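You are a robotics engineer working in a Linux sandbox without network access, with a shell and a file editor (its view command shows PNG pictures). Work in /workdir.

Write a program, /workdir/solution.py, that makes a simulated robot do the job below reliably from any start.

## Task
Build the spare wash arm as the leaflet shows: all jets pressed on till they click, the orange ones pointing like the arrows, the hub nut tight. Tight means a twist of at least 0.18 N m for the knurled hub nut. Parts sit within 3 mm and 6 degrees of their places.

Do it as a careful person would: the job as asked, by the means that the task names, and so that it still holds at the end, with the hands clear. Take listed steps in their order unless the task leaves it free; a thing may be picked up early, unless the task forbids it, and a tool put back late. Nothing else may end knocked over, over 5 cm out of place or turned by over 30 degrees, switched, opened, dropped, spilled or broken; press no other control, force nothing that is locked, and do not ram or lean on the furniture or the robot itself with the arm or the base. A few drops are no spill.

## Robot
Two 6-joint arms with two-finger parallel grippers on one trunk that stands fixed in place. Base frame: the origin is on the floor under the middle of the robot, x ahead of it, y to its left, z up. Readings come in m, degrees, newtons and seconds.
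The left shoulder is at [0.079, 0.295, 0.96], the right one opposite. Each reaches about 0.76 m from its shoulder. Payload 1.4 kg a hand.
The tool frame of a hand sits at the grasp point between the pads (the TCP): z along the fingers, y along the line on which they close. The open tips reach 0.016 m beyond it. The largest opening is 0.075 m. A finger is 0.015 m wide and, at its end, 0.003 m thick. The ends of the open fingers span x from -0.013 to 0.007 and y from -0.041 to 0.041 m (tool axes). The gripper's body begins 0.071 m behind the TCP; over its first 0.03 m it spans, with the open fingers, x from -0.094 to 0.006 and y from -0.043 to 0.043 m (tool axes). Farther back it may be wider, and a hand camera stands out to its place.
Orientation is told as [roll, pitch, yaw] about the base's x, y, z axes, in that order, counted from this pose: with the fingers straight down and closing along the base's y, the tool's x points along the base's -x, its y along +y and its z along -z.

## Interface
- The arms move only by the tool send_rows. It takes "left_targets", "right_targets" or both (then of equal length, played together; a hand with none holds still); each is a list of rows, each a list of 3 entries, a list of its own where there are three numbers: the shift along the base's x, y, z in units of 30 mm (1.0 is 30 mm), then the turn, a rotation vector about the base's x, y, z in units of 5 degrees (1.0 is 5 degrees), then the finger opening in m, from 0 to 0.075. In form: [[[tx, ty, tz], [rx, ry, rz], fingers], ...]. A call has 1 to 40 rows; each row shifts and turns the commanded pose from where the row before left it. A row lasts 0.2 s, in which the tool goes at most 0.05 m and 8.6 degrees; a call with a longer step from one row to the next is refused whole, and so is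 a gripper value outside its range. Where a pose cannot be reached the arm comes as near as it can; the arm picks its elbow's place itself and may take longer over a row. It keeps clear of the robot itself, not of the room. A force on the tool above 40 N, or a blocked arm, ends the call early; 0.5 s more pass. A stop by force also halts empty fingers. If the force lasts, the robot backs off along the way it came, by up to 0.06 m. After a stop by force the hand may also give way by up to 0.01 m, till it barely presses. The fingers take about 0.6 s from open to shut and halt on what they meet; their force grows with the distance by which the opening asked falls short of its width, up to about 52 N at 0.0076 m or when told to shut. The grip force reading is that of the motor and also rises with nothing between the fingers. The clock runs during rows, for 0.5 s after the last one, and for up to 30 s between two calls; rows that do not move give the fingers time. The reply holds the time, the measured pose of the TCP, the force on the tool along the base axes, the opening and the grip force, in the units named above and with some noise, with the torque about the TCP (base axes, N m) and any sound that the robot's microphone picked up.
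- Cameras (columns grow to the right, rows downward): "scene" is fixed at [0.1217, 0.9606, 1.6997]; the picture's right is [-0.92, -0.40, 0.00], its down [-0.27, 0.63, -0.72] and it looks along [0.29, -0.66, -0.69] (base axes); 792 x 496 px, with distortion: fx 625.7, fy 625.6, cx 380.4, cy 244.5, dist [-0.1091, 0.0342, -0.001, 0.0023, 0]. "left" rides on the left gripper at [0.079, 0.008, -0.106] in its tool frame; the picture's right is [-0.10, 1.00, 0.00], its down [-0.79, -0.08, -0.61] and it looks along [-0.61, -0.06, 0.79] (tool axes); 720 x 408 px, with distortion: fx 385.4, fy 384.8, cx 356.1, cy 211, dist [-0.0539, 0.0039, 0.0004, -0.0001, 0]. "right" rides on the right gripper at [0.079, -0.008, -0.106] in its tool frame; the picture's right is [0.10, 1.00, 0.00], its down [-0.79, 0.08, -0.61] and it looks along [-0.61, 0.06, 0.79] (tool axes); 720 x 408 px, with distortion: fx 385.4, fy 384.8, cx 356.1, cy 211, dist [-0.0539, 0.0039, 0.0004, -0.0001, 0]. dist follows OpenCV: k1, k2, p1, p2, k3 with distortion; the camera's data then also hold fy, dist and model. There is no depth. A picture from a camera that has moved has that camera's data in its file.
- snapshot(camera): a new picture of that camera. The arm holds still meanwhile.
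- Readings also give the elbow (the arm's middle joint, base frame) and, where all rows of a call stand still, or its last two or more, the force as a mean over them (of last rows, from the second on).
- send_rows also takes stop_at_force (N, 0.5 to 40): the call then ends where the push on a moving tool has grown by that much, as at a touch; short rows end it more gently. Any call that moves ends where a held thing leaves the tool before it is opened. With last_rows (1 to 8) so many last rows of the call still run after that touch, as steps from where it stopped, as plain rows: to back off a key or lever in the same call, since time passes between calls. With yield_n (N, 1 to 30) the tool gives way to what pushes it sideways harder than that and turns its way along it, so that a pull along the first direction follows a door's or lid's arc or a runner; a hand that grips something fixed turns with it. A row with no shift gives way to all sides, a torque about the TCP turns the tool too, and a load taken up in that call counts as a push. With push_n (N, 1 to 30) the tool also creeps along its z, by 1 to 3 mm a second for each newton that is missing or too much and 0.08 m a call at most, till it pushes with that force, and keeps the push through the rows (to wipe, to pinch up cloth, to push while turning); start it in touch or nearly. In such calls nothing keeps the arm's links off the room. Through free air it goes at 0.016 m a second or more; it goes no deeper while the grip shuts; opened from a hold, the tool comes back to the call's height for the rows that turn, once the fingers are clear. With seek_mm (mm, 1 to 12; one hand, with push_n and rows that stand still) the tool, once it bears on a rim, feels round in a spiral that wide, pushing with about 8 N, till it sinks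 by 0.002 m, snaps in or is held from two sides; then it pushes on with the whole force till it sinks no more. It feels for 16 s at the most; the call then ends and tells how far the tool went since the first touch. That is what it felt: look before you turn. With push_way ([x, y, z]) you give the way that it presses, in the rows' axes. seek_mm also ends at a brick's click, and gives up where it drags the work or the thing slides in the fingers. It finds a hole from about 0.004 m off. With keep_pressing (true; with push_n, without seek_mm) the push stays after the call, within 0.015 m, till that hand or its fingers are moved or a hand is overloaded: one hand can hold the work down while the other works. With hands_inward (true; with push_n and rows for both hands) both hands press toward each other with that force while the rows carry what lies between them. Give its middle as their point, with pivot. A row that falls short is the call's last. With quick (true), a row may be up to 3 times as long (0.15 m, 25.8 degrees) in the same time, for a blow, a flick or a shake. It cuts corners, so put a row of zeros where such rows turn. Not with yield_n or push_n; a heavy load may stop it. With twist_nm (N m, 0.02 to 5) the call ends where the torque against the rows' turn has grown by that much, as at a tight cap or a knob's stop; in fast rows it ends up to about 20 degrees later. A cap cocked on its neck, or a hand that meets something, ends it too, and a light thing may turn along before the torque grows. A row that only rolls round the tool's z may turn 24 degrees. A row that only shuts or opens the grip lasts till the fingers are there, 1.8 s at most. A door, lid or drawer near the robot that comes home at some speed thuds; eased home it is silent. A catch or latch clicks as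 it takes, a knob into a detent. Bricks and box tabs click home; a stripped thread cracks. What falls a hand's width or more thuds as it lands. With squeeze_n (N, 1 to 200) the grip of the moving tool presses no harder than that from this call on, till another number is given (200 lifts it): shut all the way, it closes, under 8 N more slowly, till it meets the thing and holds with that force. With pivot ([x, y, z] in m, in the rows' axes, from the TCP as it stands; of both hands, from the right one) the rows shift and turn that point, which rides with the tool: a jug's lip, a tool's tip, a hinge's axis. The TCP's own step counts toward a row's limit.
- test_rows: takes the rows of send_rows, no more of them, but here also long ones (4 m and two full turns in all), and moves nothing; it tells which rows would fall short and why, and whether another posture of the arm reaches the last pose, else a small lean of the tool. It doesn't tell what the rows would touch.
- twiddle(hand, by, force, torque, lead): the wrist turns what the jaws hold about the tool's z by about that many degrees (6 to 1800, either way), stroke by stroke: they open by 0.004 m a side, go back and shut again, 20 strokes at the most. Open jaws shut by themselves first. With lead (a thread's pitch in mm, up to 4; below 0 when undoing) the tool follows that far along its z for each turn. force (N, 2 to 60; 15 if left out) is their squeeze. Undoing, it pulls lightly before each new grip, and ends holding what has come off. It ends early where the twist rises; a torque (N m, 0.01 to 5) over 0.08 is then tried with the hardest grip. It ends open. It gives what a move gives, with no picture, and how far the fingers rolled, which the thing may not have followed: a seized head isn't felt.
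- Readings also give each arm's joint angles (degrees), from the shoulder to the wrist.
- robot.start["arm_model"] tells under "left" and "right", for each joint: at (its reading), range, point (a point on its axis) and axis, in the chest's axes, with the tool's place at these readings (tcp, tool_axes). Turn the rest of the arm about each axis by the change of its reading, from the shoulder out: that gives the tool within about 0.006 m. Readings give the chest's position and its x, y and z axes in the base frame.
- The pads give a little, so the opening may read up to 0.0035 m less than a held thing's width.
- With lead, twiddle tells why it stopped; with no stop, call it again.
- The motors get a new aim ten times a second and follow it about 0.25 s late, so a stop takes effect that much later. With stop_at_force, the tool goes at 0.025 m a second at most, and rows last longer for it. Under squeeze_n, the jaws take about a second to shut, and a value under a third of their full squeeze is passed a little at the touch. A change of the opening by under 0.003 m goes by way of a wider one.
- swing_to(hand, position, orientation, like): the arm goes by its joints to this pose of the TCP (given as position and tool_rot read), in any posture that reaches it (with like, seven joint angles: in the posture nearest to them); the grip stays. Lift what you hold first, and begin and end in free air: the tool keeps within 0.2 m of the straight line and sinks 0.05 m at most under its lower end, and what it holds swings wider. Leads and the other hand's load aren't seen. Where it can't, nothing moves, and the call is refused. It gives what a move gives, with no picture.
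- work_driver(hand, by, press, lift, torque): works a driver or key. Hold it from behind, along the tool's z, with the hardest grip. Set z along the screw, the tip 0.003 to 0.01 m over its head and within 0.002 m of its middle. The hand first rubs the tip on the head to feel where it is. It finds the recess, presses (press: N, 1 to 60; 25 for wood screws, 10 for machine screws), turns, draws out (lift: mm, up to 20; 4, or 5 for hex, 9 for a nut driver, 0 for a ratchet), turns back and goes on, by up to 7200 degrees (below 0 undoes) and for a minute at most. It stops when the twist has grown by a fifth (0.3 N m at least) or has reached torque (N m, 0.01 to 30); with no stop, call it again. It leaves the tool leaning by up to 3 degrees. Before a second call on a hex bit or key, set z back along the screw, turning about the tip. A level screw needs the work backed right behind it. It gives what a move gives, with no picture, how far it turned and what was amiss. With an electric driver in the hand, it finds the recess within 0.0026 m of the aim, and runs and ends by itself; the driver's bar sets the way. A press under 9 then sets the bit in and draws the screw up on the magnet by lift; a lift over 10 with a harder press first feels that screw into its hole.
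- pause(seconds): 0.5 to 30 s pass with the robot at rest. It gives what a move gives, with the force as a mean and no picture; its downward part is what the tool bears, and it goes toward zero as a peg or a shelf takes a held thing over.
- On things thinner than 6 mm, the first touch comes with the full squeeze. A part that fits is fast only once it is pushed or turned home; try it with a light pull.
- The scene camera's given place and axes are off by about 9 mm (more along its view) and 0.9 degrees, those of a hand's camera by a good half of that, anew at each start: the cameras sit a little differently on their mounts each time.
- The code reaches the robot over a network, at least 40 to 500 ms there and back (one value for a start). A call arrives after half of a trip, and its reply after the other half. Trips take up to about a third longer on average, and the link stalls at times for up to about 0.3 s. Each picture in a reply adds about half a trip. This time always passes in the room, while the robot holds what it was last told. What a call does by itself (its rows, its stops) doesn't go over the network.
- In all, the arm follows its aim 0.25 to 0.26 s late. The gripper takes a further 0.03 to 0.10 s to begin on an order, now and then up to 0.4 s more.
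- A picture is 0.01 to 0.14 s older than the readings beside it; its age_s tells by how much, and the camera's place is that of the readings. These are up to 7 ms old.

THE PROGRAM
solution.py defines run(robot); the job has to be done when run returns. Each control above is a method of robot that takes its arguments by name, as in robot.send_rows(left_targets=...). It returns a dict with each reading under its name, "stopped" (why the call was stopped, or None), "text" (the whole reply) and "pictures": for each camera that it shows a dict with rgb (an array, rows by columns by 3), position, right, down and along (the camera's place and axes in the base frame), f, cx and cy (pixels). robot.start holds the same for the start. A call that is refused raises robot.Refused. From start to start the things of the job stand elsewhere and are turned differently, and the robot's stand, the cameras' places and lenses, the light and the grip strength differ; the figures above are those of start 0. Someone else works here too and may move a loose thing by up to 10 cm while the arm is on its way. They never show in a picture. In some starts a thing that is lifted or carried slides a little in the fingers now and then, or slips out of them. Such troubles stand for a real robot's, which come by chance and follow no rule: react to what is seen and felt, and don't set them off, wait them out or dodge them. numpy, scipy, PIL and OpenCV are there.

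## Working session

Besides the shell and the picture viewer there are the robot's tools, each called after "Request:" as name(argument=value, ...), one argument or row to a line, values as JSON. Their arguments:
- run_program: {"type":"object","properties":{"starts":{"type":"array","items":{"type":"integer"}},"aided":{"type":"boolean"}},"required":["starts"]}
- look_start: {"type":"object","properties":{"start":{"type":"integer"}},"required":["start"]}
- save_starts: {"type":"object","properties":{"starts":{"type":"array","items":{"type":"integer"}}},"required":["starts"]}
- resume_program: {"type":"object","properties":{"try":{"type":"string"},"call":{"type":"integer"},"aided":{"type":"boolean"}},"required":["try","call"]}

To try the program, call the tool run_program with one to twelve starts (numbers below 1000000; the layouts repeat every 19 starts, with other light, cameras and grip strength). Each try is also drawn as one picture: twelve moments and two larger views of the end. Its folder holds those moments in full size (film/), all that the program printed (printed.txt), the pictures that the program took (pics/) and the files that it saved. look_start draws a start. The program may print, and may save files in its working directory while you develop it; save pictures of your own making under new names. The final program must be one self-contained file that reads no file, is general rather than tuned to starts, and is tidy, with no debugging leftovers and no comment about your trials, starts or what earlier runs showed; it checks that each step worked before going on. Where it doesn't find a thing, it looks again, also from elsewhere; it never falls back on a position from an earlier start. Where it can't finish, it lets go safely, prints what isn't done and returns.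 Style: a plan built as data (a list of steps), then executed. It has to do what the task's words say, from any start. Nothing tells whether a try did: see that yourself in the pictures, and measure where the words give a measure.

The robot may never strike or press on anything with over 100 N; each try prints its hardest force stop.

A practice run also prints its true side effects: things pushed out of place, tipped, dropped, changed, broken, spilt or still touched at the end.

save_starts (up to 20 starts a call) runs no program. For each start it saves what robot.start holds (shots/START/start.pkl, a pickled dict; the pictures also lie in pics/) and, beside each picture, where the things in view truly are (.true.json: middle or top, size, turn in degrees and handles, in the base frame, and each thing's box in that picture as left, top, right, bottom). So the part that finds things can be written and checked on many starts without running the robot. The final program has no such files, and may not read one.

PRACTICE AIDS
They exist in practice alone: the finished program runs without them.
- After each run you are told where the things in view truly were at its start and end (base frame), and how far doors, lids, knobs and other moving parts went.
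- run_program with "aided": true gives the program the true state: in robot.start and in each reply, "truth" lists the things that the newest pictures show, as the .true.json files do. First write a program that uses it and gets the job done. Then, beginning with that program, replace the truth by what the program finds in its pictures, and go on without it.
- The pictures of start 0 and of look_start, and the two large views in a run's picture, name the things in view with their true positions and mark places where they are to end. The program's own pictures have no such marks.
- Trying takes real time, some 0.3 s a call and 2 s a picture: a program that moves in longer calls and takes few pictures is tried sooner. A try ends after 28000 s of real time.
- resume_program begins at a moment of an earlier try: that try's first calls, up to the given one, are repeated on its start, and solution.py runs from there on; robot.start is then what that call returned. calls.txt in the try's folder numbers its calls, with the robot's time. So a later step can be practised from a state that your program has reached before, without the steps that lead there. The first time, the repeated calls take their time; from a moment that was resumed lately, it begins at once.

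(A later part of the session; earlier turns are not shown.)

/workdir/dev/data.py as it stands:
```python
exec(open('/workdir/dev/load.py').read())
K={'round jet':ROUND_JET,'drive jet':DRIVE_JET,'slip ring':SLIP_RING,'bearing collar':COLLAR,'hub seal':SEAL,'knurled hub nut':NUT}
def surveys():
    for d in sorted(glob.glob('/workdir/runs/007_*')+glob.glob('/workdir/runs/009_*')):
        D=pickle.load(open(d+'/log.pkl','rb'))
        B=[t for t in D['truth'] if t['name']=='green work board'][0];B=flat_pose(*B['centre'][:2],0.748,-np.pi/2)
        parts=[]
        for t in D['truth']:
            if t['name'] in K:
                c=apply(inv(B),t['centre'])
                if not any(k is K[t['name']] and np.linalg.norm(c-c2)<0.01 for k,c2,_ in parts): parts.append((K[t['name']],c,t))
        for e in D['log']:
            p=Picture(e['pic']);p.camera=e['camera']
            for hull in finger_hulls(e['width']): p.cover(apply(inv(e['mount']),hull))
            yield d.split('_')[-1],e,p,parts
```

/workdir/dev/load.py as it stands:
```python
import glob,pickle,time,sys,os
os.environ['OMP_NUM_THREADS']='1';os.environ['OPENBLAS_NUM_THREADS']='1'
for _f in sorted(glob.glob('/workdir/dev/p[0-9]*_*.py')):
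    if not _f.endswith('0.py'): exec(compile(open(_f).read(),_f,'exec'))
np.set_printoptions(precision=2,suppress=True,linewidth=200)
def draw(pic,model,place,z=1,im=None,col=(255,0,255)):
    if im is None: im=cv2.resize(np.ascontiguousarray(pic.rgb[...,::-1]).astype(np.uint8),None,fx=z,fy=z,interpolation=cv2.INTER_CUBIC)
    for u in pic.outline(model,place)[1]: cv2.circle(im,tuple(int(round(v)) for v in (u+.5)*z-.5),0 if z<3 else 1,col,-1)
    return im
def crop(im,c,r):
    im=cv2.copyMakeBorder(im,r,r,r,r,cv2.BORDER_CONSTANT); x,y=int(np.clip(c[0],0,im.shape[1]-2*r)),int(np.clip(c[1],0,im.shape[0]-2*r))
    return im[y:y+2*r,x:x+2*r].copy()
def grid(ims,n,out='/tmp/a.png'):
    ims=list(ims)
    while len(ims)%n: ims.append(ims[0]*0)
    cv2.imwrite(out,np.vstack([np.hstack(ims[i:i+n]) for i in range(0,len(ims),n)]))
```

```bash
cd /workdir/dev; wc -l p*.py harness.py t22.py; cat p1_base.py p2_edges.py
```

```text
    87 p1_base.py
   262 p2_edges.py
   159 p3_shapes.py
    42 p3_shapes0.py
    79 p4_arm.py
    94 p5_belief.py
   169 p6_hand.py
   119 p6a_parts.py
   203 p7_bench.py
   127 p8_ways.py
   206 p8a_choices.py
   443 p9_skills.py
    52 p9a_main.py
    60 harness.py
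    37 t22.py
  2139 total
from collections import namedtuple
from functools import lru_cache, partial

import cv2
import numpy as np

UP = np.array([0.0, 0.0, 1.0])
DICE = np.random.default_rng(0)


# ---------------------------------------------------------------- poses (4 x 4, metres, radians)

def rot(vector):
    return cv2.Rodrigues(np.asarray(vector, float))[0]


def rot_vector(matrix):
    axis = np.array([matrix[2, 1] - matrix[1, 2], matrix[0, 2] - matrix[2, 0], matrix[1, 0] - matrix[0, 1]]) / 2
    sine, cosine = np.linalg.norm(axis), (np.trace(matrix) - 1) / 2
    if sine < 1e-9:
        return axis if cosine > 0 else cv2.Rodrigues(np.ascontiguousarray(matrix))[0].ravel()
    return axis / sine * np.arctan2(sine, cosine)


def pose(position=(0, 0, 0), matrix=None):
    result = np.eye(4)
    result[:3, 3] = position
    if matrix is not None:
        result[:3, :3] = matrix
    return result


def flat_pose(x, y, z, yaw):
    return pose((x, y, z), rot((0, 0, yaw)))


def inv(frame):
    return pose(-frame[:3, :3].T @ frame[:3, 3], frame[:3, :3].T)


def apply(frame, points):
    return np.asarray(points, float) @ frame[:3, :3].T + frame[:3, 3]


def nudge(step):
    """The pose for six numbers: a shift and a rotation vector."""
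    return pose(step[:3], rot(step[3:]))


def gap(a, b):
    """The six numbers with a @ nudge(gap) == b."""
    between = inv(a) @ b
    return np.r_[between[:3, 3], rot_vector(between[:3, :3])]


def carry_spread(frame):
    """Maps a small step told in the outer axes of a frame to the same step in its own axes."""
    back = inv(frame)
    result = np.zeros((6, 6))
    result[:3, :3] = result[3:, 3:] = back[:3, :3]
    result[:3, 3:] = np.cross(back[:3, 3], back[:3, :3].T).T
    return result


def shifted(frame, shift):
    return pose(frame[:3, 3] + shift, frame[:3, :3])


def yaw_of(frame):
    return np.arctan2(frame[1, 0], frame[0, 0])


def lean_of(frame):
    return np.arccos(np.clip(frame[2, 2], -1, 1))


def wrap(angle):
    return (angle + np.pi) % (2 * np.pi) - np.pi


def unit(vectors):
    return vectors / np.maximum(np.linalg.norm(vectors, axis=-1, keepdims=True), 1e-12)


def spread(shift, turn_degrees):
    """A covariance from standard deviations in metres and degrees (one number, or three, each)."""
    return np.diag(np.r_[np.ones(3) * shift, np.ones(3) * np.radians(turn_degrees)] ** 2)


# ---------------------------------------------------------------- fitting outlines to pictures

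# Mixes of red, green and blue that are higher on a thing than on whatever lies around it.
TONES = {
    "blue": (-0.5, -0.5, 1.0), "orange": (1.0, -0.7, -0.7), "red": (1.0, -1.2, 0.0),
    "yellow": (0.4, 0.6, -1.3), "white": (-0.2, 0.1, 1.0), "black": (0.2, -1.5, 0.8),
    "grey": (0.0, -0.6, 1.2), "green": (-1.0, 0.7, 0.0), "dark": (-0.33, -0.34, -0.33),
}
TONE_NAMES = list(TONES)
TONE_MIX = np.array(list(TONES.values()), np.float32)


def edge(points, outward, tangents, tone, weight=1.0):
    """Outline samples as rows: point, a direction out of the thing, tangent, tone, weight."""
    rows = np.empty((len(points), 11))
    rows[:, :3], rows[:, 3:6], rows[:, 6:9] = points, outward, tangents
    rows[:, 9], rows[:, 10] = TONE_NAMES.index(tone), weight
    return rows


def moved_edges(rows, frame):
    rows = rows.copy()
    rows[:, :3] = apply(frame, rows[:, :3])
    rows[:, 3:6] = rows[:, 3:6] @ frame[:3, :3].T
    rows[:, 6:9] = rows[:, 6:9] @ frame[:3, :3].T
    return rows


def circle(radius, count, x=0.0):
    angles = (np.arange(count) + 0.5) * 2 * np.pi / count
    normals = np.c_[np.cos(angles), np.sin(angles), np.zeros(count)]
    return normals * radius + (x, 0, 0), normals


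def polygon(corners, step, margin=0.0):
    """Points and outward normals along the sides of a counter-clockwise polygon."""
    corners = np.c_[corners, np.zeros(len(corners))]
    points, normals = [], []
    for a, b in zip(corners, np.roll(corners, -1, axis=0)):
        length = np.linalg.norm(b - a)
        count = max(1, int(round((length - 2 * margin) / step)))
        along = margin + (np.arange(count) + 0.5) / count * (length - 2 * margin)
        points.append(a + np.outer(along / length, b - a))
        normals.append(np.tile(np.cross((b - a) / length, UP), (count, 1)))
    return np.vstack(points), np.vstack(normals)


def flat_edges(shape, height, tone, weight=1.0):
    points, normals = shape
    return edge(points + UP * height, normals, np.cross(UP, normals), tone, weight)


def prism_edges(shape, low, high, bevel, eye, tone, foot_weight=1.0):
    """The silhouette of an upright prism with rounded rims, without its upright sides."""
    points, normals = shape
    sight = eye - points - UP * (low + high) / 2
    facing, above = np.sum(sight * normals, axis=1), sight[:, 2]
    outward = unit(normals * np.abs(above)[:, None] - np.outer(facing * np.sign(above), UP))
    rim = np.where(outward[:, 2] > 0, high - bevel, low + bevel)
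    weight = np.where(outward[:, 2] > 0, 1.0, foot_weight)
    return edge(points + bevel * (outward - normals) + np.outer(rim, UP), outward, np.cross(UP, normals), tone, weight)


def flank_edges(radius, low, high, eye, tone, x=0.0, weight=1.0):
    """The two straight sides of an upright cylinder."""
    sight = eye[:2] - (x, 0)
    distance = np.linalg.norm(sight)
    if distance < 1.5 * radius:
        return np.empty((0, 11))
    heights = np.linspace(low, high, max(2, int((high - low) / 0.002)))
    rows = []
    for side in (-1, 1):
        angle = np.arctan2(sight[1], sight[0]) + side * np.arccos(radius / distance)
        normal = np.array([np.cos(angle), np.sin(angle), 0])
        rows.append(edge(normal * radius + (x, 0, 0) + np.outer(heights, UP), normal, UP, tone, weight))
    return np.vstack(rows)


def hidden(points, eye, x, radius, low, high):
    """Which points lie behind an upright cylinder, as seen from the eye."""
    ray = eye - points
    ray[:, 2] = np.where(np.abs(ray[:, 2]) < 1e-9, 1e-9, ray[:, 2])
    ends = np.sort(np.c_[low - points[:, 2], high - points[:, 2]] / ray[:, 2:], axis=1)
    first, last = np.maximum(ends[:, 0], 0), np.minimum(ends[:, 1], 1)
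    start = points[:, :2] - (x, 0)
    nearest = np.clip(-np.sum(start * ray[:, :2], axis=1) / (np.sum(ray[:, :2] ** 2, axis=1) + 1e-12), first, last)
    return (last > first) & (np.linalg.norm(start + nearest[:, None] * ray[:, :2], axis=1) < radius)


class Picture:
    """A picture with its lens. Points are told in the camera's axes: right, down, along."""

    def __init__(self, data):
        self.rgb = np.asarray(data["rgb"], np.float32)
        self.size = np.array(self.rgb.shape[1::-1])
        self.focal = np.array([data["f"], data.get("fy", data["f"])], float)
        self.centre = np.array([data["cx"], data["cy"]], float)
        self.dist = np.array(data.get("dist", np.zeros(5)), float)
        axes = np.array([data["right"], data["down"], data["along"]], float).T
        self.told = pose(data["position"], rot(rot_vector(axes)))
        self.camera = self.told
        self.clear = np.ones(self.rgb.shape[:2], np.uint8)
        self.smooth = cv2.GaussianBlur(self.rgb, (0, 0), 0.6)

    def project(self, points):
        x, y = (points[:, :2] / np.maximum(points[:, 2:], 1e-3)).T
        k1, k2, p1, p2 = self.dist[:4]
        r2 = np.minimum(x * x + y * y, 2.0)
        gain = 1 + k1 * r2 + k2 * r2 * r2
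        bent = np.c_[x * gain + 2 * p1 * x * y + p2 * (r2 + 2 * x * x), y * gain + p1 * (r2 + 2 * y * y) + 2 * p2 * x * y]
        return np.clip(bent * self.focal + self.centre, -4000, 4000)

    def rays(self, pixels):
        lens = np.array([[self.focal[0], 0, self.centre[0]], [0, self.focal[1], self.centre[1]], [0, 0, 1]])
        flat = cv2.undistortPoints(np.asarray(pixels, float).reshape(-1, 1, 2), lens, self.dist).reshape(-1, 2)
        return np.c_[flat, np.ones(len(flat))]

    def shows(self, pixels, border=3):
        inside = np.all((pixels >= border) & (pixels <= self.size - 1 - border), axis=1)
        column, row = np.clip(np.rint(pixels), 0, self.size - 1).astype(int).T
        return inside & (self.clear[row, column] > 0)

    def cover(self, points, margin=3):
        """Leaves out what lies behind the hull of these points."""
        hull = cv2.convexHull(np.rint(self.project(points)).astype(np.int32))
        cv2.fillConvexPoly(self.clear, hull, 0)
        cv2.polylines(self.clear, [hull], True, 0, 2 * margin + 1)

    def colours(self, pixels):
        pixels = np.asarray(pixels, np.float32)
        flat = pixels.reshape(len(pixels), -1, 2)
        found = cv2.remap(self.smooth, flat[..., 0], flat[..., 1], cv2.INTER_LINEAR, borderMode=cv2.BORDER_REPLICATE)
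        return found.reshape(pixels.shape[:-1] + (3,))

    def outline(self, model, place, everything=False):
        """A model's samples at a place (in the camera's axes), with their pixels and outward normals."""
        rows = model(inv(place)[:3, 3])
        seen = moved_edges(rows, place)
        pixels = self.project(seen[:, :3])
        along = self.project(seen[:, :3] + 1e-4 * seen[:, 6:9]) - pixels
        normals = unit(along[:, ::-1] * (1, -1))
        normals *= np.sign(np.sum(normals * (self.project(seen[:, :3] + 1e-4 * seen[:, 3:6]) - pixels), axis=1))[:, None]
        keep = (seen[:, 2] > 0.03) & (everything | self.shows(pixels))
        return rows[keep], pixels[keep], normals[keep]

    def steps(self, rows, pixels, normals, reach):
        """How steeply each sample's tone falls along its normal, every half pixel."""
        offsets = np.arange(-2 * reach - 2, 2 * reach + 3) / 2
        line = pixels[:, None] + offsets[None, :, None] * normals[:, None]
        beside = normals[:, None, ::-1] * (1, -1)
        colours = sum(self.colours(line + k * beside) for k in (-1, 0, 1)) / 3
        tone = np.einsum("nkc,nc->nk", colours, TONE_MIX[rows[:, 9].astype(int)])
        return offsets[1:-1], tone[:, :-2] - tone[:, 2:]

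    def find_edges(self, rows, pixels, normals, reach):
        """For each sample the offset of the likeliest edge near it, and that edge's steepness."""
        offsets, steep = self.steps(rows, pixels, normals, reach)
        middle = steep[:, 1:-1]
        peaks = (middle >= steep[:, :-2]) & (middle > steep[:, 2:]) & (middle > 2)
        liking = np.where(peaks, np.sqrt(np.abs(middle)) * np.exp(-0.7 * (offsets[1:-1] / reach) ** 2), 0)
        best, each = liking.argmax(axis=1) + 1, np.arange(len(rows))
        a, b, c = (steep[each, best + k] for k in (-1, 0, 1))
        fine = np.clip(0.25 * (a - c) / np.minimum(a - 2 * b + c, -1e-6), -0.25, 0.25)
        return offsets[best] + fine, np.where(peaks.any(axis=1), b, 0)

    def pixel_slopes(self, rows, normals, place):
        """How far each sample moves along its normal for a small step of the model."""
        seen = apply(place, rows[:, :3])
        base = self.project(seen)
        slope = np.stack([np.sum((self.project(seen + 1e-5 * axis) - base) * normals, axis=1) / 1e-5
                          for axis in place[:3, :3].T], axis=1)
        return np.c_[slope, np.cross(rows[:, :3], slope)]


# A model's place in the camera's axes; how firmly the picture tells it and which way the picture still tugs at it;
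# the share of its outline that was found, how much outline was in view, and how far it is from where it was expected.
Fit = namedtuple("Fit", "place information tug support count strain", defaults=(None, None, 0.0, 0, 0.0))


def fit_outline(picture, model, place, expected, covariance, reaches=(6, 4, 3, 2, 2)):
    """Draws a model onto the picture's edges, held to the expected place by its covariance."""
    stiffness = np.linalg.inv(covariance)
    for reach in reaches:
        rows, pixels, normals = picture.outline(model, place)
        if len(rows) < 8:
            return Fit(place)
        offsets, steep = picture.find_edges(rows, pixels, normals, reach)
        slopes = picture.pixel_slopes(rows, normals, place)
        trust = rows[:, 10] * np.clip(steep / 12, 0, 1)
        pull, step = gap(expected, place), np.zeros(6)
        for scale in (0.8, 0.5, 0.35, 0.3):
            weights = trust / (1 + ((offsets - slopes @ step) / (scale * reach)) ** 2) ** 2
            information = slopes.T @ (slopes * weights[:, None])
            step = np.linalg.solve(information + stiffness, slopes.T @ (weights * offsets) - stiffness @ pull)
        place = place @ nudge(step)
    misses, pull = offsets - slopes @ step, gap(expected, place)
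    support = np.average(np.clip(steep / 6, 0, 1) * np.exp(-misses ** 2 / 1.5), weights=rows[:, 10])
    return Fit(place, information, slopes.T @ (weights * misses), support, len(rows), np.sqrt(pull @ stiffness @ pull))


def slide_outline(picture, model, places, reach, shrink=2):
    """Slides each place's outline over the picture; gives the best match of each, best first."""
    outlines = [picture.outline(model, place, everything=True) for place in places]
    every = np.vstack([pixels for _, pixels, _ in outlines] + [np.empty((0, 2))])
    low = np.clip(every.min(axis=0, initial=4000) - reach - 4, 0, picture.size).astype(int)
    size = (np.clip(every.max(axis=0, initial=-4000) + reach + 4, 0, picture.size).astype(int) - low) // shrink
    if size.min() < 4:
        return []
    window = np.s_[low[1]:low[1] + shrink * size[1], low[0]:low[0] + shrink * size[0]]
    small = cv2.resize(picture.smooth[window], tuple(size), interpolation=cv2.INTER_AREA)
    clear = picture.clear[window][::shrink, ::shrink]
    span, found = int(np.ceil(reach / shrink)), []

    @lru_cache(maxsize=None)
    def gradient(tone):
        across, down = (-cv2.Sobel(small @ TONE_MIX[tone], cv2.CV_32F, *order) / 8 for order in ((1, 0), (0, 1)))
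        length = np.hypot(across, down) + 1e-6
        return across / length, down / length, clear * length ** 2 / (length ** 2 + 30)

    @lru_cache(maxsize=None)
    def response(tone, sector):
        across, down, strength = gradient(tone)
        agree = np.clip(across * np.cos(sector * np.pi / 8) + down * np.sin(sector * np.pi / 8), 0, 1) ** 6 * strength
        return np.pad(cv2.GaussianBlur(agree.astype(np.float32), (0, 0), 0.8), 2 * span + 1)

    for place, (rows, pixels, normals) in zip(places, outlines):
        cells = np.rint((pixels - low + 0.5) / shrink - 0.5).astype(int) + span + 1
        keep = np.flatnonzero(np.all((cells >= 0) & (cells <= size + 2 * span), axis=1))
        if len(keep) < 8:
            continue
        stride = len(keep) // 260 + 1
        sectors = np.rint(np.arctan2(normals[:, 1], normals[:, 0]) * 8 / np.pi).astype(int) % 16
        total = np.zeros((2 * span + 1,) * 2, np.float32)
        for i in keep[::stride]:
            column, row = cells[i]
            total += rows[i, 10] * response(int(rows[i, 9]), int(sectors[i]))[row:row + 2 * span + 1, column:column + 2 * span + 1]
        _, score, _, best = cv2.minMaxLoc(total)
        middle = np.median(np.clip(pixels[keep], 0, picture.size), axis=0)
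        was, now = unit(picture.rays([middle, middle + (np.array(best) - span) * shrink]))
        found.append((score * stride / rows[:, 10].sum() ** 0.5, pose(matrix=rot(np.cross(was, now))) @ place, place))
    return [item[1:] for item in sorted(found, key=lambda item: -item[0])]


def seek_outline(picture, model, expected, covariance):
    """The best fit of a model that may lie well off its expected place."""
    rows, pixels, normals = picture.outline(model, expected, everything=True)
    if len(rows) < 8:
        return Fit(expected)
    slopes = picture.pixel_slopes(rows, normals, expected)
    doubt = np.sqrt(np.percentile(np.sum(slopes @ covariance * slopes, axis=1), 70))
    starts = [expected]
    if doubt > 2.5:
        steps = DICE.multivariate_normal(np.zeros(6), covariance, int(min(3 * doubt - 7, 150)))
        guesses = [expected] + [expected @ nudge(step) for step in steps]
        slid = slide_outline(picture, model, guesses, min(3 * doubt, 90), 2 if doubt < 15 else 3)
        starts += [place for place, _ in slid[:1 + int(min(doubt / 6, 4))]]
    fits = [fit_outline(picture, model, start, expected, covariance) for start in starts]
    if doubt > 4 and max(fit.support for fit in fits) < 0.9:
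        fits += [fit_outline(picture, model, fit.place, expected, covariance, (14, 10, 7, 5, 3, 2, 2)) for fit in fits]
    return max(fits, key=lambda fit: fit.support ** 2 * fit.count / (1 + (fit.strain / 4) ** 4))
```

```bash
cd /workdir/dev; cat p3_shapes.py p4_arm.py p5_belief.py
```

```text
# ---------------------------------------------------------------- the things and their outlines

# Each kind of loose part: outer radius, height, radius of its bore, rounding of its rims, tone.
Kind = namedtuple("Kind", "name radius height bore bevel tone")
ROUND_JET = Kind("round jet", 0.0095, 0.016, 0.0, 0.0012, "blue")
DRIVE_JET = Kind("drive jet", 0.0095, 0.016, 0.0, 0.0012, "orange")
SLIP_RING = Kind("slip ring", 0.020, 0.008, 0.0125, 0.0005, "white")
COLLAR = Kind("bearing collar", 0.026, 0.012, 0.0125, 0.0005, "black")
SEAL = Kind("hub seal", 0.0185, 0.008, 0.0125, 0.0015, "red")
NUT = Kind("hub nut", 0.0206, 0.016, 0.0125, 0.0005, "yellow")
STOCK = {NUT: 1, COLLAR: 1, SEAL: 1, SLIP_RING: 1, ROUND_JET: 4, DRIVE_JET: 2}
JET_DOT, JET_SOCKET = 0.0022, 0.0055
NOZZLE_LOW, NOZZLE_HIGH = np.array([0.006, -0.0045, 0.008]), np.array([0.0205, 0.0045, 0.015])

# The wash arm's own axes: x along it, z up, the origin under its hub.
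DECK, PEG_TOP, HUB_TOP = 0.016, 0.024, 0.060
PEG_RADIUS, HUB_RADIUS = 0.005, 0.012
INNER_PEGS, OUTER_PEGS, ARROW_X = (-0.118, -0.065, 0.065, 0.118), (-0.175, 0.175), 0.149
WASH_CORNERS = np.array([(0.2, -0.015), (0.2, 0.015), (0, 0.033), (-0.2, 0.015), (-0.2, -0.015), (0, -0.033)])
ARROW = np.array([(3.0, -11.2), (3.0, 1.7), (7.5, 1.7), (0, 12.1), (-7.5, 1.7), (-3.0, 1.7), (-3.0, -11.2)]) / 1000

# The board's own axes: x along it, the origin in the middle of its top.
BOARD_HALF, BOARD_THICKNESS = np.array([0.28, 0.18]), 0.008
BOARD_CORNERS = BOARD_HALF * [(1, -1), (1, 1), (-1, 1), (-1, -1)]
TABLE_HEIGHT = 0.75  # a common one; the pictures tell the true height

# A finger in the tool's axes, y counted outward from its pad: its outer front edge, its pad's rim, its back and its root.
FINGER_OUTER = np.array([(5.4, 3.1, 16), (6.6, 7.3, -12.8), (6.6, 18.6, -40), (7, 25, -58)]) / 1000
FINGER_PAD = np.array([(5.4, 0.4, 16), (-6, 0.4, 16), (-20, 0.4, 0), (-37, 0.4, -28), (-58, 0.4, -58)]) / 1000
FINGER_BACK = np.array([(-6, 3.1, 16), (-20, 5.5, 0), (-37, 13, -28), (-58, 25, -58)]) / 1000
FINGER_ROOT = np.array([(x, y, z) for x in (9, -60) for y in (-45, 27) for z in (-59, -75)]) / 1000
TIP, WIDEST = 0.016, 0.075

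WASH_OUTLINE = polygon(WASH_CORNERS, 0.004, margin=0.008)
BOARD_OUTLINE = polygon(BOARD_CORNERS, 0.008, margin=0.004)
NOZZLE_OUTLINE = polygon([(NOZZLE_LOW[0], NOZZLE_LOW[1]), (NOZZLE_HIGH[0], NOZZLE_LOW[1]),
                          (NOZZLE_HIGH[0], NOZZLE_HIGH[1]), (NOZZLE_LOW[0], NOZZLE_HIGH[1])], 0.001, margin=0.0007)


def ground(board, points, margin=0.0):
    """The height of the board or the table under some points."""
    on_board = np.all(np.abs(apply(inv(board), points)[..., :2]) < BOARD_HALF + margin, axis=-1)
    return board[2, 3] - np.where(on_board, 0, BOARD_THICKNESS)


def blade_width(along):
    """Half the wash arm's width at a place along it."""
    return 0.033 - 0.09 * np.abs(along)


def finger_points(points, side, opening):
    return points * (1, side, 1) + (0, side * opening / 2, 0)


def finger_edges(opening):
    rows = []
    for side in (-1, 1):
        outer, pad = finger_points(FINGER_OUTER, side, opening), finger_points(FINGER_PAD, side, opening)
        lines = [(a, b, (0, side, 0)) for a, b in zip(outer[:2], outer[1:3])]
        lines += [(a, b, (0, -side, 0)) for a, b in zip(pad[:3], pad[1:4])]
        for a, b, outward in lines:
            share = np.linspace(0, 1, int(np.linalg.norm(b - a) / 0.0018) + 2)[1:-1]
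            rows.append(edge(a + np.outer(share, b - a), outward, unit(b - a), "dark"))
        rows.append(edge(pad[0] + np.outer((0.4, 0.5, 0.6), outer[0] - pad[0]), UP, (0, 1, 0), "dark", 3))
    return np.vstack(rows)


def finger_hulls(opening):
    """Groups of points whose hulls cover the fingers."""
    tip = np.vstack([FINGER_OUTER[:2], FINGER_PAD[:3], FINGER_BACK[:2]])
    shank = np.vstack([FINGER_OUTER[1:], FINGER_PAD[2:], FINGER_BACK[1:]])
    return [finger_points(points, side, opening) for side in (-1, 1) for points in (tip, shank, FINGER_ROOT)]


def crosses_nozzle(points, eye):
    ray = eye - points
    ends = (np.array([NOZZLE_LOW - 0.0006, NOZZLE_HIGH + 0.0006])[:, None] - points) / np.where(np.abs(ray) < 1e-9, 1e-9, ray)
    return ends.min(axis=0).max(axis=1) < ends.max(axis=0).min(axis=1)


def nozzle_edges(eye):
    rows = [prism_edges(NOZZLE_OUTLINE, NOZZLE_LOW[2], NOZZLE_HIGH[2], 0.0007, eye, "orange")]
    for side in (-1, 1):
        corner = np.array([NOZZLE_HIGH[0], side * NOZZLE_HIGH[1], 0])
        if (eye[0] > corner[0]) != (side * eye[1] > NOZZLE_HIGH[1]):
            heights = np.linspace(NOZZLE_LOW[2] + 0.001, NOZZLE_HIGH[2] - 0.001, 5)
            rows.append(edge(corner - (0.0003, side * 0.0003, 0) + np.outer(heights, UP), (1, side, 0), UP, "orange"))
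    rows = np.vstack(rows)
    behind = rows[:, :3] + 0.05 * unit(rows[:, :3] - eye)
    return rows[~hidden(behind, eye, 0, DRIVE_JET.radius + 0.0006, -0.0006, DRIVE_JET.height + 0.0006)]


def bore_edges(kind, eye):
    """The rims of a ring's bore, as far as they stand against what is seen through it."""
    points, normals = circle(kind.bore, 40)
    rows = prism_edges((points, -normals), 0, kind.height, kind.bevel / 2, eye, kind.tone)
    ray = eye - rows[:, :3]
    other_end = np.where(rows[:, 2] > kind.height / 2, 0, kind.height)
    crossing = rows[:, :2] + ray[:, :2] * ((other_end - rows[:, 2]) / np.where(ray[:, 2] == 0, 1e-9, ray[:, 2]))[:, None]
    rows[(rows[:, 2] > kind.height / 2) != (eye[2] > 0), 10] = 0.3
    return rows[np.linalg.norm(crossing, axis=1) < kind.bore - 0.0005]


def part_edges(kind, eye):
    """A part's outline in its own axes: z up, the origin in the middle of its foot, a nozzle along x."""
    shape = circle(kind.radius, 64 if kind.bore else 44)
    rows = np.vstack([prism_edges(shape, 0, kind.height, kind.bevel, eye, kind.tone),
                      flank_edges(kind.radius, 0.002, kind.height - 0.002, eye, kind.tone)])
    if kind.bore:
        return np.vstack([rows, bore_edges(kind, eye)])
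    if kind is DRIVE_JET:
        rows = np.vstack([rows[~crosses_nozzle(rows[:, :3], eye)], nozzle_edges(eye)])
    rise = unit(eye - UP * kind.height / 2)[2]
    if rise > 0.3 and kind is ROUND_JET:
        rows = np.vstack([rows, flat_edges(circle(JET_DOT, 12), kind.height, "dark")])
    if rise < -0.3:
        rows = np.vstack([rows, flat_edges(circle(JET_SOCKET, 16), 0, "dark")])
    return rows


def board_edges(eye):
    return prism_edges(BOARD_OUTLINE, -BOARD_THICKNESS, 0, 0.0005, eye, "green")


def arrow_heading(x, sense):
    """The way that the arrow near x points, as a yaw in the wash arm's axes."""
    return -np.sign(x) * sense * np.pi / 2


def part_hull(kind):
    return np.vstack([circle(kind.radius, 16)[0] + UP * z for z in (0, kind.height)] +
                     [NOZZLE_OUTLINE[0][::3] + UP * z for z in (NOZZLE_LOW[2], NOZZLE_HIGH[2]) if kind is DRIVE_JET])


def wash_hulls(mounted):
    """Groups of points whose hulls cover the wash arm and the parts on it."""
    blade = np.vstack([np.c_[WASH_CORNERS, np.full(6, z)] for z in (0, DECK)])
    hub = np.vstack([circle(HUB_RADIUS, 12)[0] + UP * z for z in (0, HUB_TOP)])
    return [blade, hub] + [apply(seat, part_hull(kind)) for kind, seat in mounted]


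def wash_edges(eye, sense, mounted):
    """The wash arm's outline with the parts on it, given as (kind, pose in the wash arm's axes)."""
    rows = [prism_edges(WASH_OUTLINE, 0, DECK, 0.003, eye, "grey", 0.3), flat_edges(circle(0.0078, 28), HUB_TOP, "dark")]
    rows += [flat_edges(circle(0.0017, 10, x), PEG_TOP, "dark") for x in INNER_PEGS + OUTER_PEGS]
    for x in (-ARROW_X, ARROW_X):
        arrow = flat_edges(polygon(ARROW, 0.002, margin=0.0008), DECK, "orange")
        rows.append(moved_edges(arrow, flat_pose(x, 0, 0, arrow_heading(x, sense) - np.pi / 2)))
    rows += [moved_edges(part_edges(kind, apply(inv(seat), eye)), seat) for kind, seat in mounted if not kind.bore]
    rows = np.vstack(rows)
    blockers = [(0, HUB_RADIUS, DECK, HUB_TOP)] + [(x, PEG_RADIUS, DECK, PEG_TOP) for x in INNER_PEGS + OUTER_PEGS]
    blockers += [(seat[0, 3], kind.radius, seat[2, 3], seat[2, 3] + kind.height) for kind, seat in mounted]
    lifted = rows[:, :3] + 0.001 * unit(eye - rows[:, :3])
    for x, radius, low, high in blockers:
        keep = ~hidden(lifted, eye, x, radius - 0.0004, low + 0.0004, high - 0.0004)
        rows, lifted = rows[keep], lifted[keep]
    return rows


# ---------------------------------------------------------------- the arm's geometry

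FINGERS_DOWN = np.diag([-1.0, 1.0, -1.0])
LEAST_FOLD = np.radians(24)  # an elbow straighter than this follows its command badly


def turns(axis, angles):
    """Rotations about one axis, one for each angle."""
    cross = np.cross(np.eye(3), axis)
    angles = np.asarray(angles, float)[..., None, None]
    return np.eye(3) + np.sin(angles) * cross + (1 - np.cos(angles)) * (cross @ cross)


def tool_axes(yaw, tilt):
    """Fingers down, leaned forward about their closing line by tilt, then turned by yaw."""
    return turns(UP, yaw) @ turns((0, -1, 0), tilt) @ FINGERS_DOWN


def read_pose(reply, side):
    roll, pitch, yaw = np.radians(reply[side + "_tool_rot"])
    return pose(reply[side + "_position"], rot((0, 0, yaw)) @ rot((0, pitch, 0)) @ rot((roll, 0, 0)) @ FINGERS_DOWN)


def angle_about(axis, start, end):
    return np.arctan2(np.cross(start, end) @ axis, np.sum(start * end, axis=-1) - (start @ axis) * (end @ axis))


class Linkage:
    """An arm that swivels, bends at three parallel joints, and has a crossed pair of joints at its wrist."""

    def __init__(self, start, side):
        model = start["arm_model"][side]
        chest = np.array(start["chest position"])
        real = [i for i, axis in enumerate(model["axis"]) if any(axis)]
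        self.rest, self.limits = np.radians(model["at"])[real], np.radians(model["range"])[real]
        self.axes, self.points = unit(np.array(model["axis"], float)[real]), np.array(model["point"])[real] + chest
        self.tool = pose(np.array(model["tcp"]) + chest, cv2.Rodrigues(cv2.Rodrigues(np.array(model["tool_axes"]).T)[0])[0])
        self.foot, self.outward = self.points[0], np.cross(self.axes[1], UP)
        self.wrist = self.points[5] + self.axes[5] * ((self.points[4] - self.points[5]) @ self.axes[5])
        in_plane = (np.vstack([self.points[1:4], self.wrist]) - self.foot) @ (self.outward + 1j * UP)
        self.shoulder, (self.upper, self.lower, self.hand) = in_plane[0], np.diff(in_plane)
        self.limits[2, 0] = self.rest[2] + np.angle(self.lower / self.upper) + LEAST_FOLD

    def forward(self, joints):
        """The tool's pose, and for each joint the tool's step (in its own axes) per radian."""
        chain, twists = np.eye(4), []
        for axis, point, angle in zip(self.axes, self.points, joints - self.rest):
            now = chain[:3, :3] @ axis
            twists.append(np.r_[np.cross(apply(chain, point), now), now])
            turn = rot(axis * angle)
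            chain = chain @ pose(point - turn @ point, turn)
        tool = chain @ self.tool
        return tool, carry_spread(tool) @ np.array(twists).T

    def inverse(self, tools):
        """The joints for any number of tool poses; beyond the reach the elbow comes out bent the wrong way."""
        axes = self.axes
        wrist = tools[..., :3, :3] @ apply(inv(self.tool), self.wrist) + tools[..., :3, 3] - self.foot
        swivel = angle_about(UP, self.outward, wrist)
        whole = turns(UP, -swivel) @ tools[..., :3, :3] @ self.tool[:3, :3].T
        bend = angle_about(axes[1], axes[5], whole @ axes[5])
        whole = turns(axes[1], -bend) @ whole
        sway = angle_about(axes[4], axes[5], whole @ axes[5])
        roll = angle_about(axes[5], axes[4], turns(axes[4], -sway) @ whole @ axes[4])
        span = np.hypot(wrist[..., 0], wrist[..., 1]) + 1j * wrist[..., 2] - self.hand * np.exp(-1j * bend) - self.shoulder
        upper, lower = abs(self.upper), abs(self.lower)
        cosine = (np.abs(span) ** 2 - upper ** 2 - lower ** 2) / (2 * upper * lower)
        fold = np.arccos(np.clip(cosine, -1, 1)) - np.maximum(cosine - 1, 0)
        first = wrap(np.angle(self.upper) - np.angle(span) + np.angle(upper + lower * np.exp(-1j * fold)))
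        second = fold + np.angle(self.lower / self.upper)
        joints = self.rest + np.stack([swivel * axes[0, 2], first, second, bend - first - second, sway, roll], axis=-1)
        joints[..., 5] = wrap(joints[..., 5])
        return joints

    def room(self, joints):
        """How far each posture is from the nearest limit."""
        return np.minimum(joints - self.limits[:, 0], self.limits[:, 1] - joints).min(axis=-1)


# ---------------------------------------------------------------- where the hands, the board and the wash arm truly are

class Belief:
    """A Kalman filter over the errors of both arms' readings and the places of the board and the wash arm.

    An arm's numbers: joint offsets, backlash, sag under its weight, joint errors that fade as it moves on,
    and a last small step of the tool.
    """

    SLOTS = {"left": np.arange(0, 27), "right": np.arange(27, 54), "board": np.arange(54, 58), "wash": np.array([58, 59, 56, 60])}
    ARM_GUESS = np.radians([0] * 6 + [-0.17, -0.04, 0, 0, -0.08, -0.04] + [-0.5, 0, -0.4] + [0] * 12)
    ARM_DOUBT = np.r_[np.radians([1.8] * 6 + [0.07] * 6 + [0.4] * 3 + [0.07] * 6), [0.001] * 3, np.radians([0.3] * 3)]
    FADING, BACKLASH, PIXEL_TRUST = np.arange(15, 21), np.radians(0.17), 0.1

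    def __init__(self, linkages):
        self.linkages = linkages
        self.mean = np.r_[self.ARM_GUESS, self.ARM_GUESS, np.zeros(7)]
        self.covariance = np.diag(np.r_[self.ARM_DOUBT, self.ARM_DOUBT, np.zeros(7)] ** 2)
        self.joints = {side: linkage.rest for side, linkage in linkages.items()}
        self.play = {side: np.zeros(6) for side in linkages}

    def moved(self, side, joints):
        change = joints - self.joints[side]
        self.joints[side], self.play[side] = joints, np.clip(self.play[side] + change / self.BACKLASH, -1, 1)
        kept, slots = np.exp(-np.abs(change).max() / np.radians(10)), self.SLOTS[side][self.FADING]
        self.mean[slots] *= kept
        self.covariance[slots] *= kept
        self.covariance[:, slots] *= kept
        self.covariance[slots, slots] += (1 - kept ** 2) * self.ARM_DOUBT[self.FADING] ** 2

    def joint_errors(self, side, joints, play):
        """The matrix that turns an arm's numbers into its joints' errors."""
        tool, twists = self.linkages[side].forward(joints)
        levers = tool[2, :3] @ twists[:3] / 0.3
        return np.hstack([np.eye(6), np.diag(play), np.diag(levers)[:, 1:4], np.eye(6)])

    def tool(self, side, mean=None):
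        """The tool's true pose, and its step for a change of each number."""
        numbers = (self.mean if mean is None else mean)[self.SLOTS[side]]
        errors = self.joint_errors(side, self.joints[side], self.play[side])
        tool, twists = self.linkages[side].forward(self.joints[side] + errors @ numbers[:21])
        slopes = np.zeros((6, len(self.mean)))
        slopes[:, self.SLOTS[side]] = np.hstack([twists @ errors, np.eye(6)])
        return tool @ nudge(numbers[21:]), slopes

    def true_joints(self, side, tools):
        return self.linkages[side].inverse(tools @ inv(nudge(self.mean[self.SLOTS[side][21:]])))

    def tool_at(self, side, true_joints):
        return self.linkages[side].forward(true_joints)[0] @ nudge(self.mean[self.SLOTS[side][21:]])

    def offsets(self, side):
        """How far the joints truly stand beyond their readings, about."""
        return self.joint_errors(side, self.joints[side], np.zeros(6)) @ self.mean[self.SLOTS[side][:21]]

    def readings_for(self, side, tools):
        """The joint readings along a path of true tool poses that starts where the arm stands."""
        numbers, before, play, path = self.mean[self.SLOTS[side][:21]], self.joints[side], self.play[side], []
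        for true in self.true_joints(side, np.array(tools)):
            joints = true - self.joint_errors(side, true, play) @ numbers
            play = np.clip(play + (joints - before) / (2 * self.BACKLASH), -1, 1)
            before = true - self.joint_errors(side, joints, play) @ numbers
            path.append(before)

    def thing(self, name, mean=None):
        """The pose of the board or the wash arm, and its step for a change of each number."""
        place = flat_pose(*(self.mean if mean is None else mean)[self.SLOTS[name]])
        slopes = np.zeros((6, len(self.mean)))
        slopes[:3, self.SLOTS[name][:3]], slopes[5, self.SLOTS[name][3]] = place[:3, :3].T, 1
        return place, slopes

    def put(self, name, x, y, yaw):
        self.mean[self.SLOTS[name][[0, 1, 3]]] = x, y, yaw

    def loosen(self, name, shift, turn_degrees, height=0.0):
        slots = self.SLOTS[name]
        self.covariance[slots, slots] += np.array([shift, shift, height, np.radians(turn_degrees)]) ** 2

    def expect(self, side, mount, name, mean=None):
        """Where a hand's camera should see a thing, and that place's step for a change of each number."""
        (tool, tool_slopes), (thing, thing_slopes) = self.tool(side, mean), self.thing(name, mean)
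        return inv(tool @ mount) @ thing, thing_slopes - carry_spread(inv(tool) @ thing) @ tool_slopes

    def learn(self, side, mount, name, fit):
        information, mean = self.PIXEL_TRUST * fit.information, self.mean
        for _ in range(3):
            place, slopes = self.expect(side, mount, name, mean)
            gain = self.covariance @ slopes.T @ np.linalg.inv(np.eye(6) + information @ slopes @ self.covariance @ slopes.T)
            mean = self.mean + gain @ (information @ (gap(place, fit.place) + slopes @ (mean - self.mean)) + self.PIXEL_TRUST * fit.tug)
        covariance = self.covariance - gain @ information @ slopes @ self.covariance
        self.mean, self.covariance = mean, (covariance + covariance.T) / 2
```

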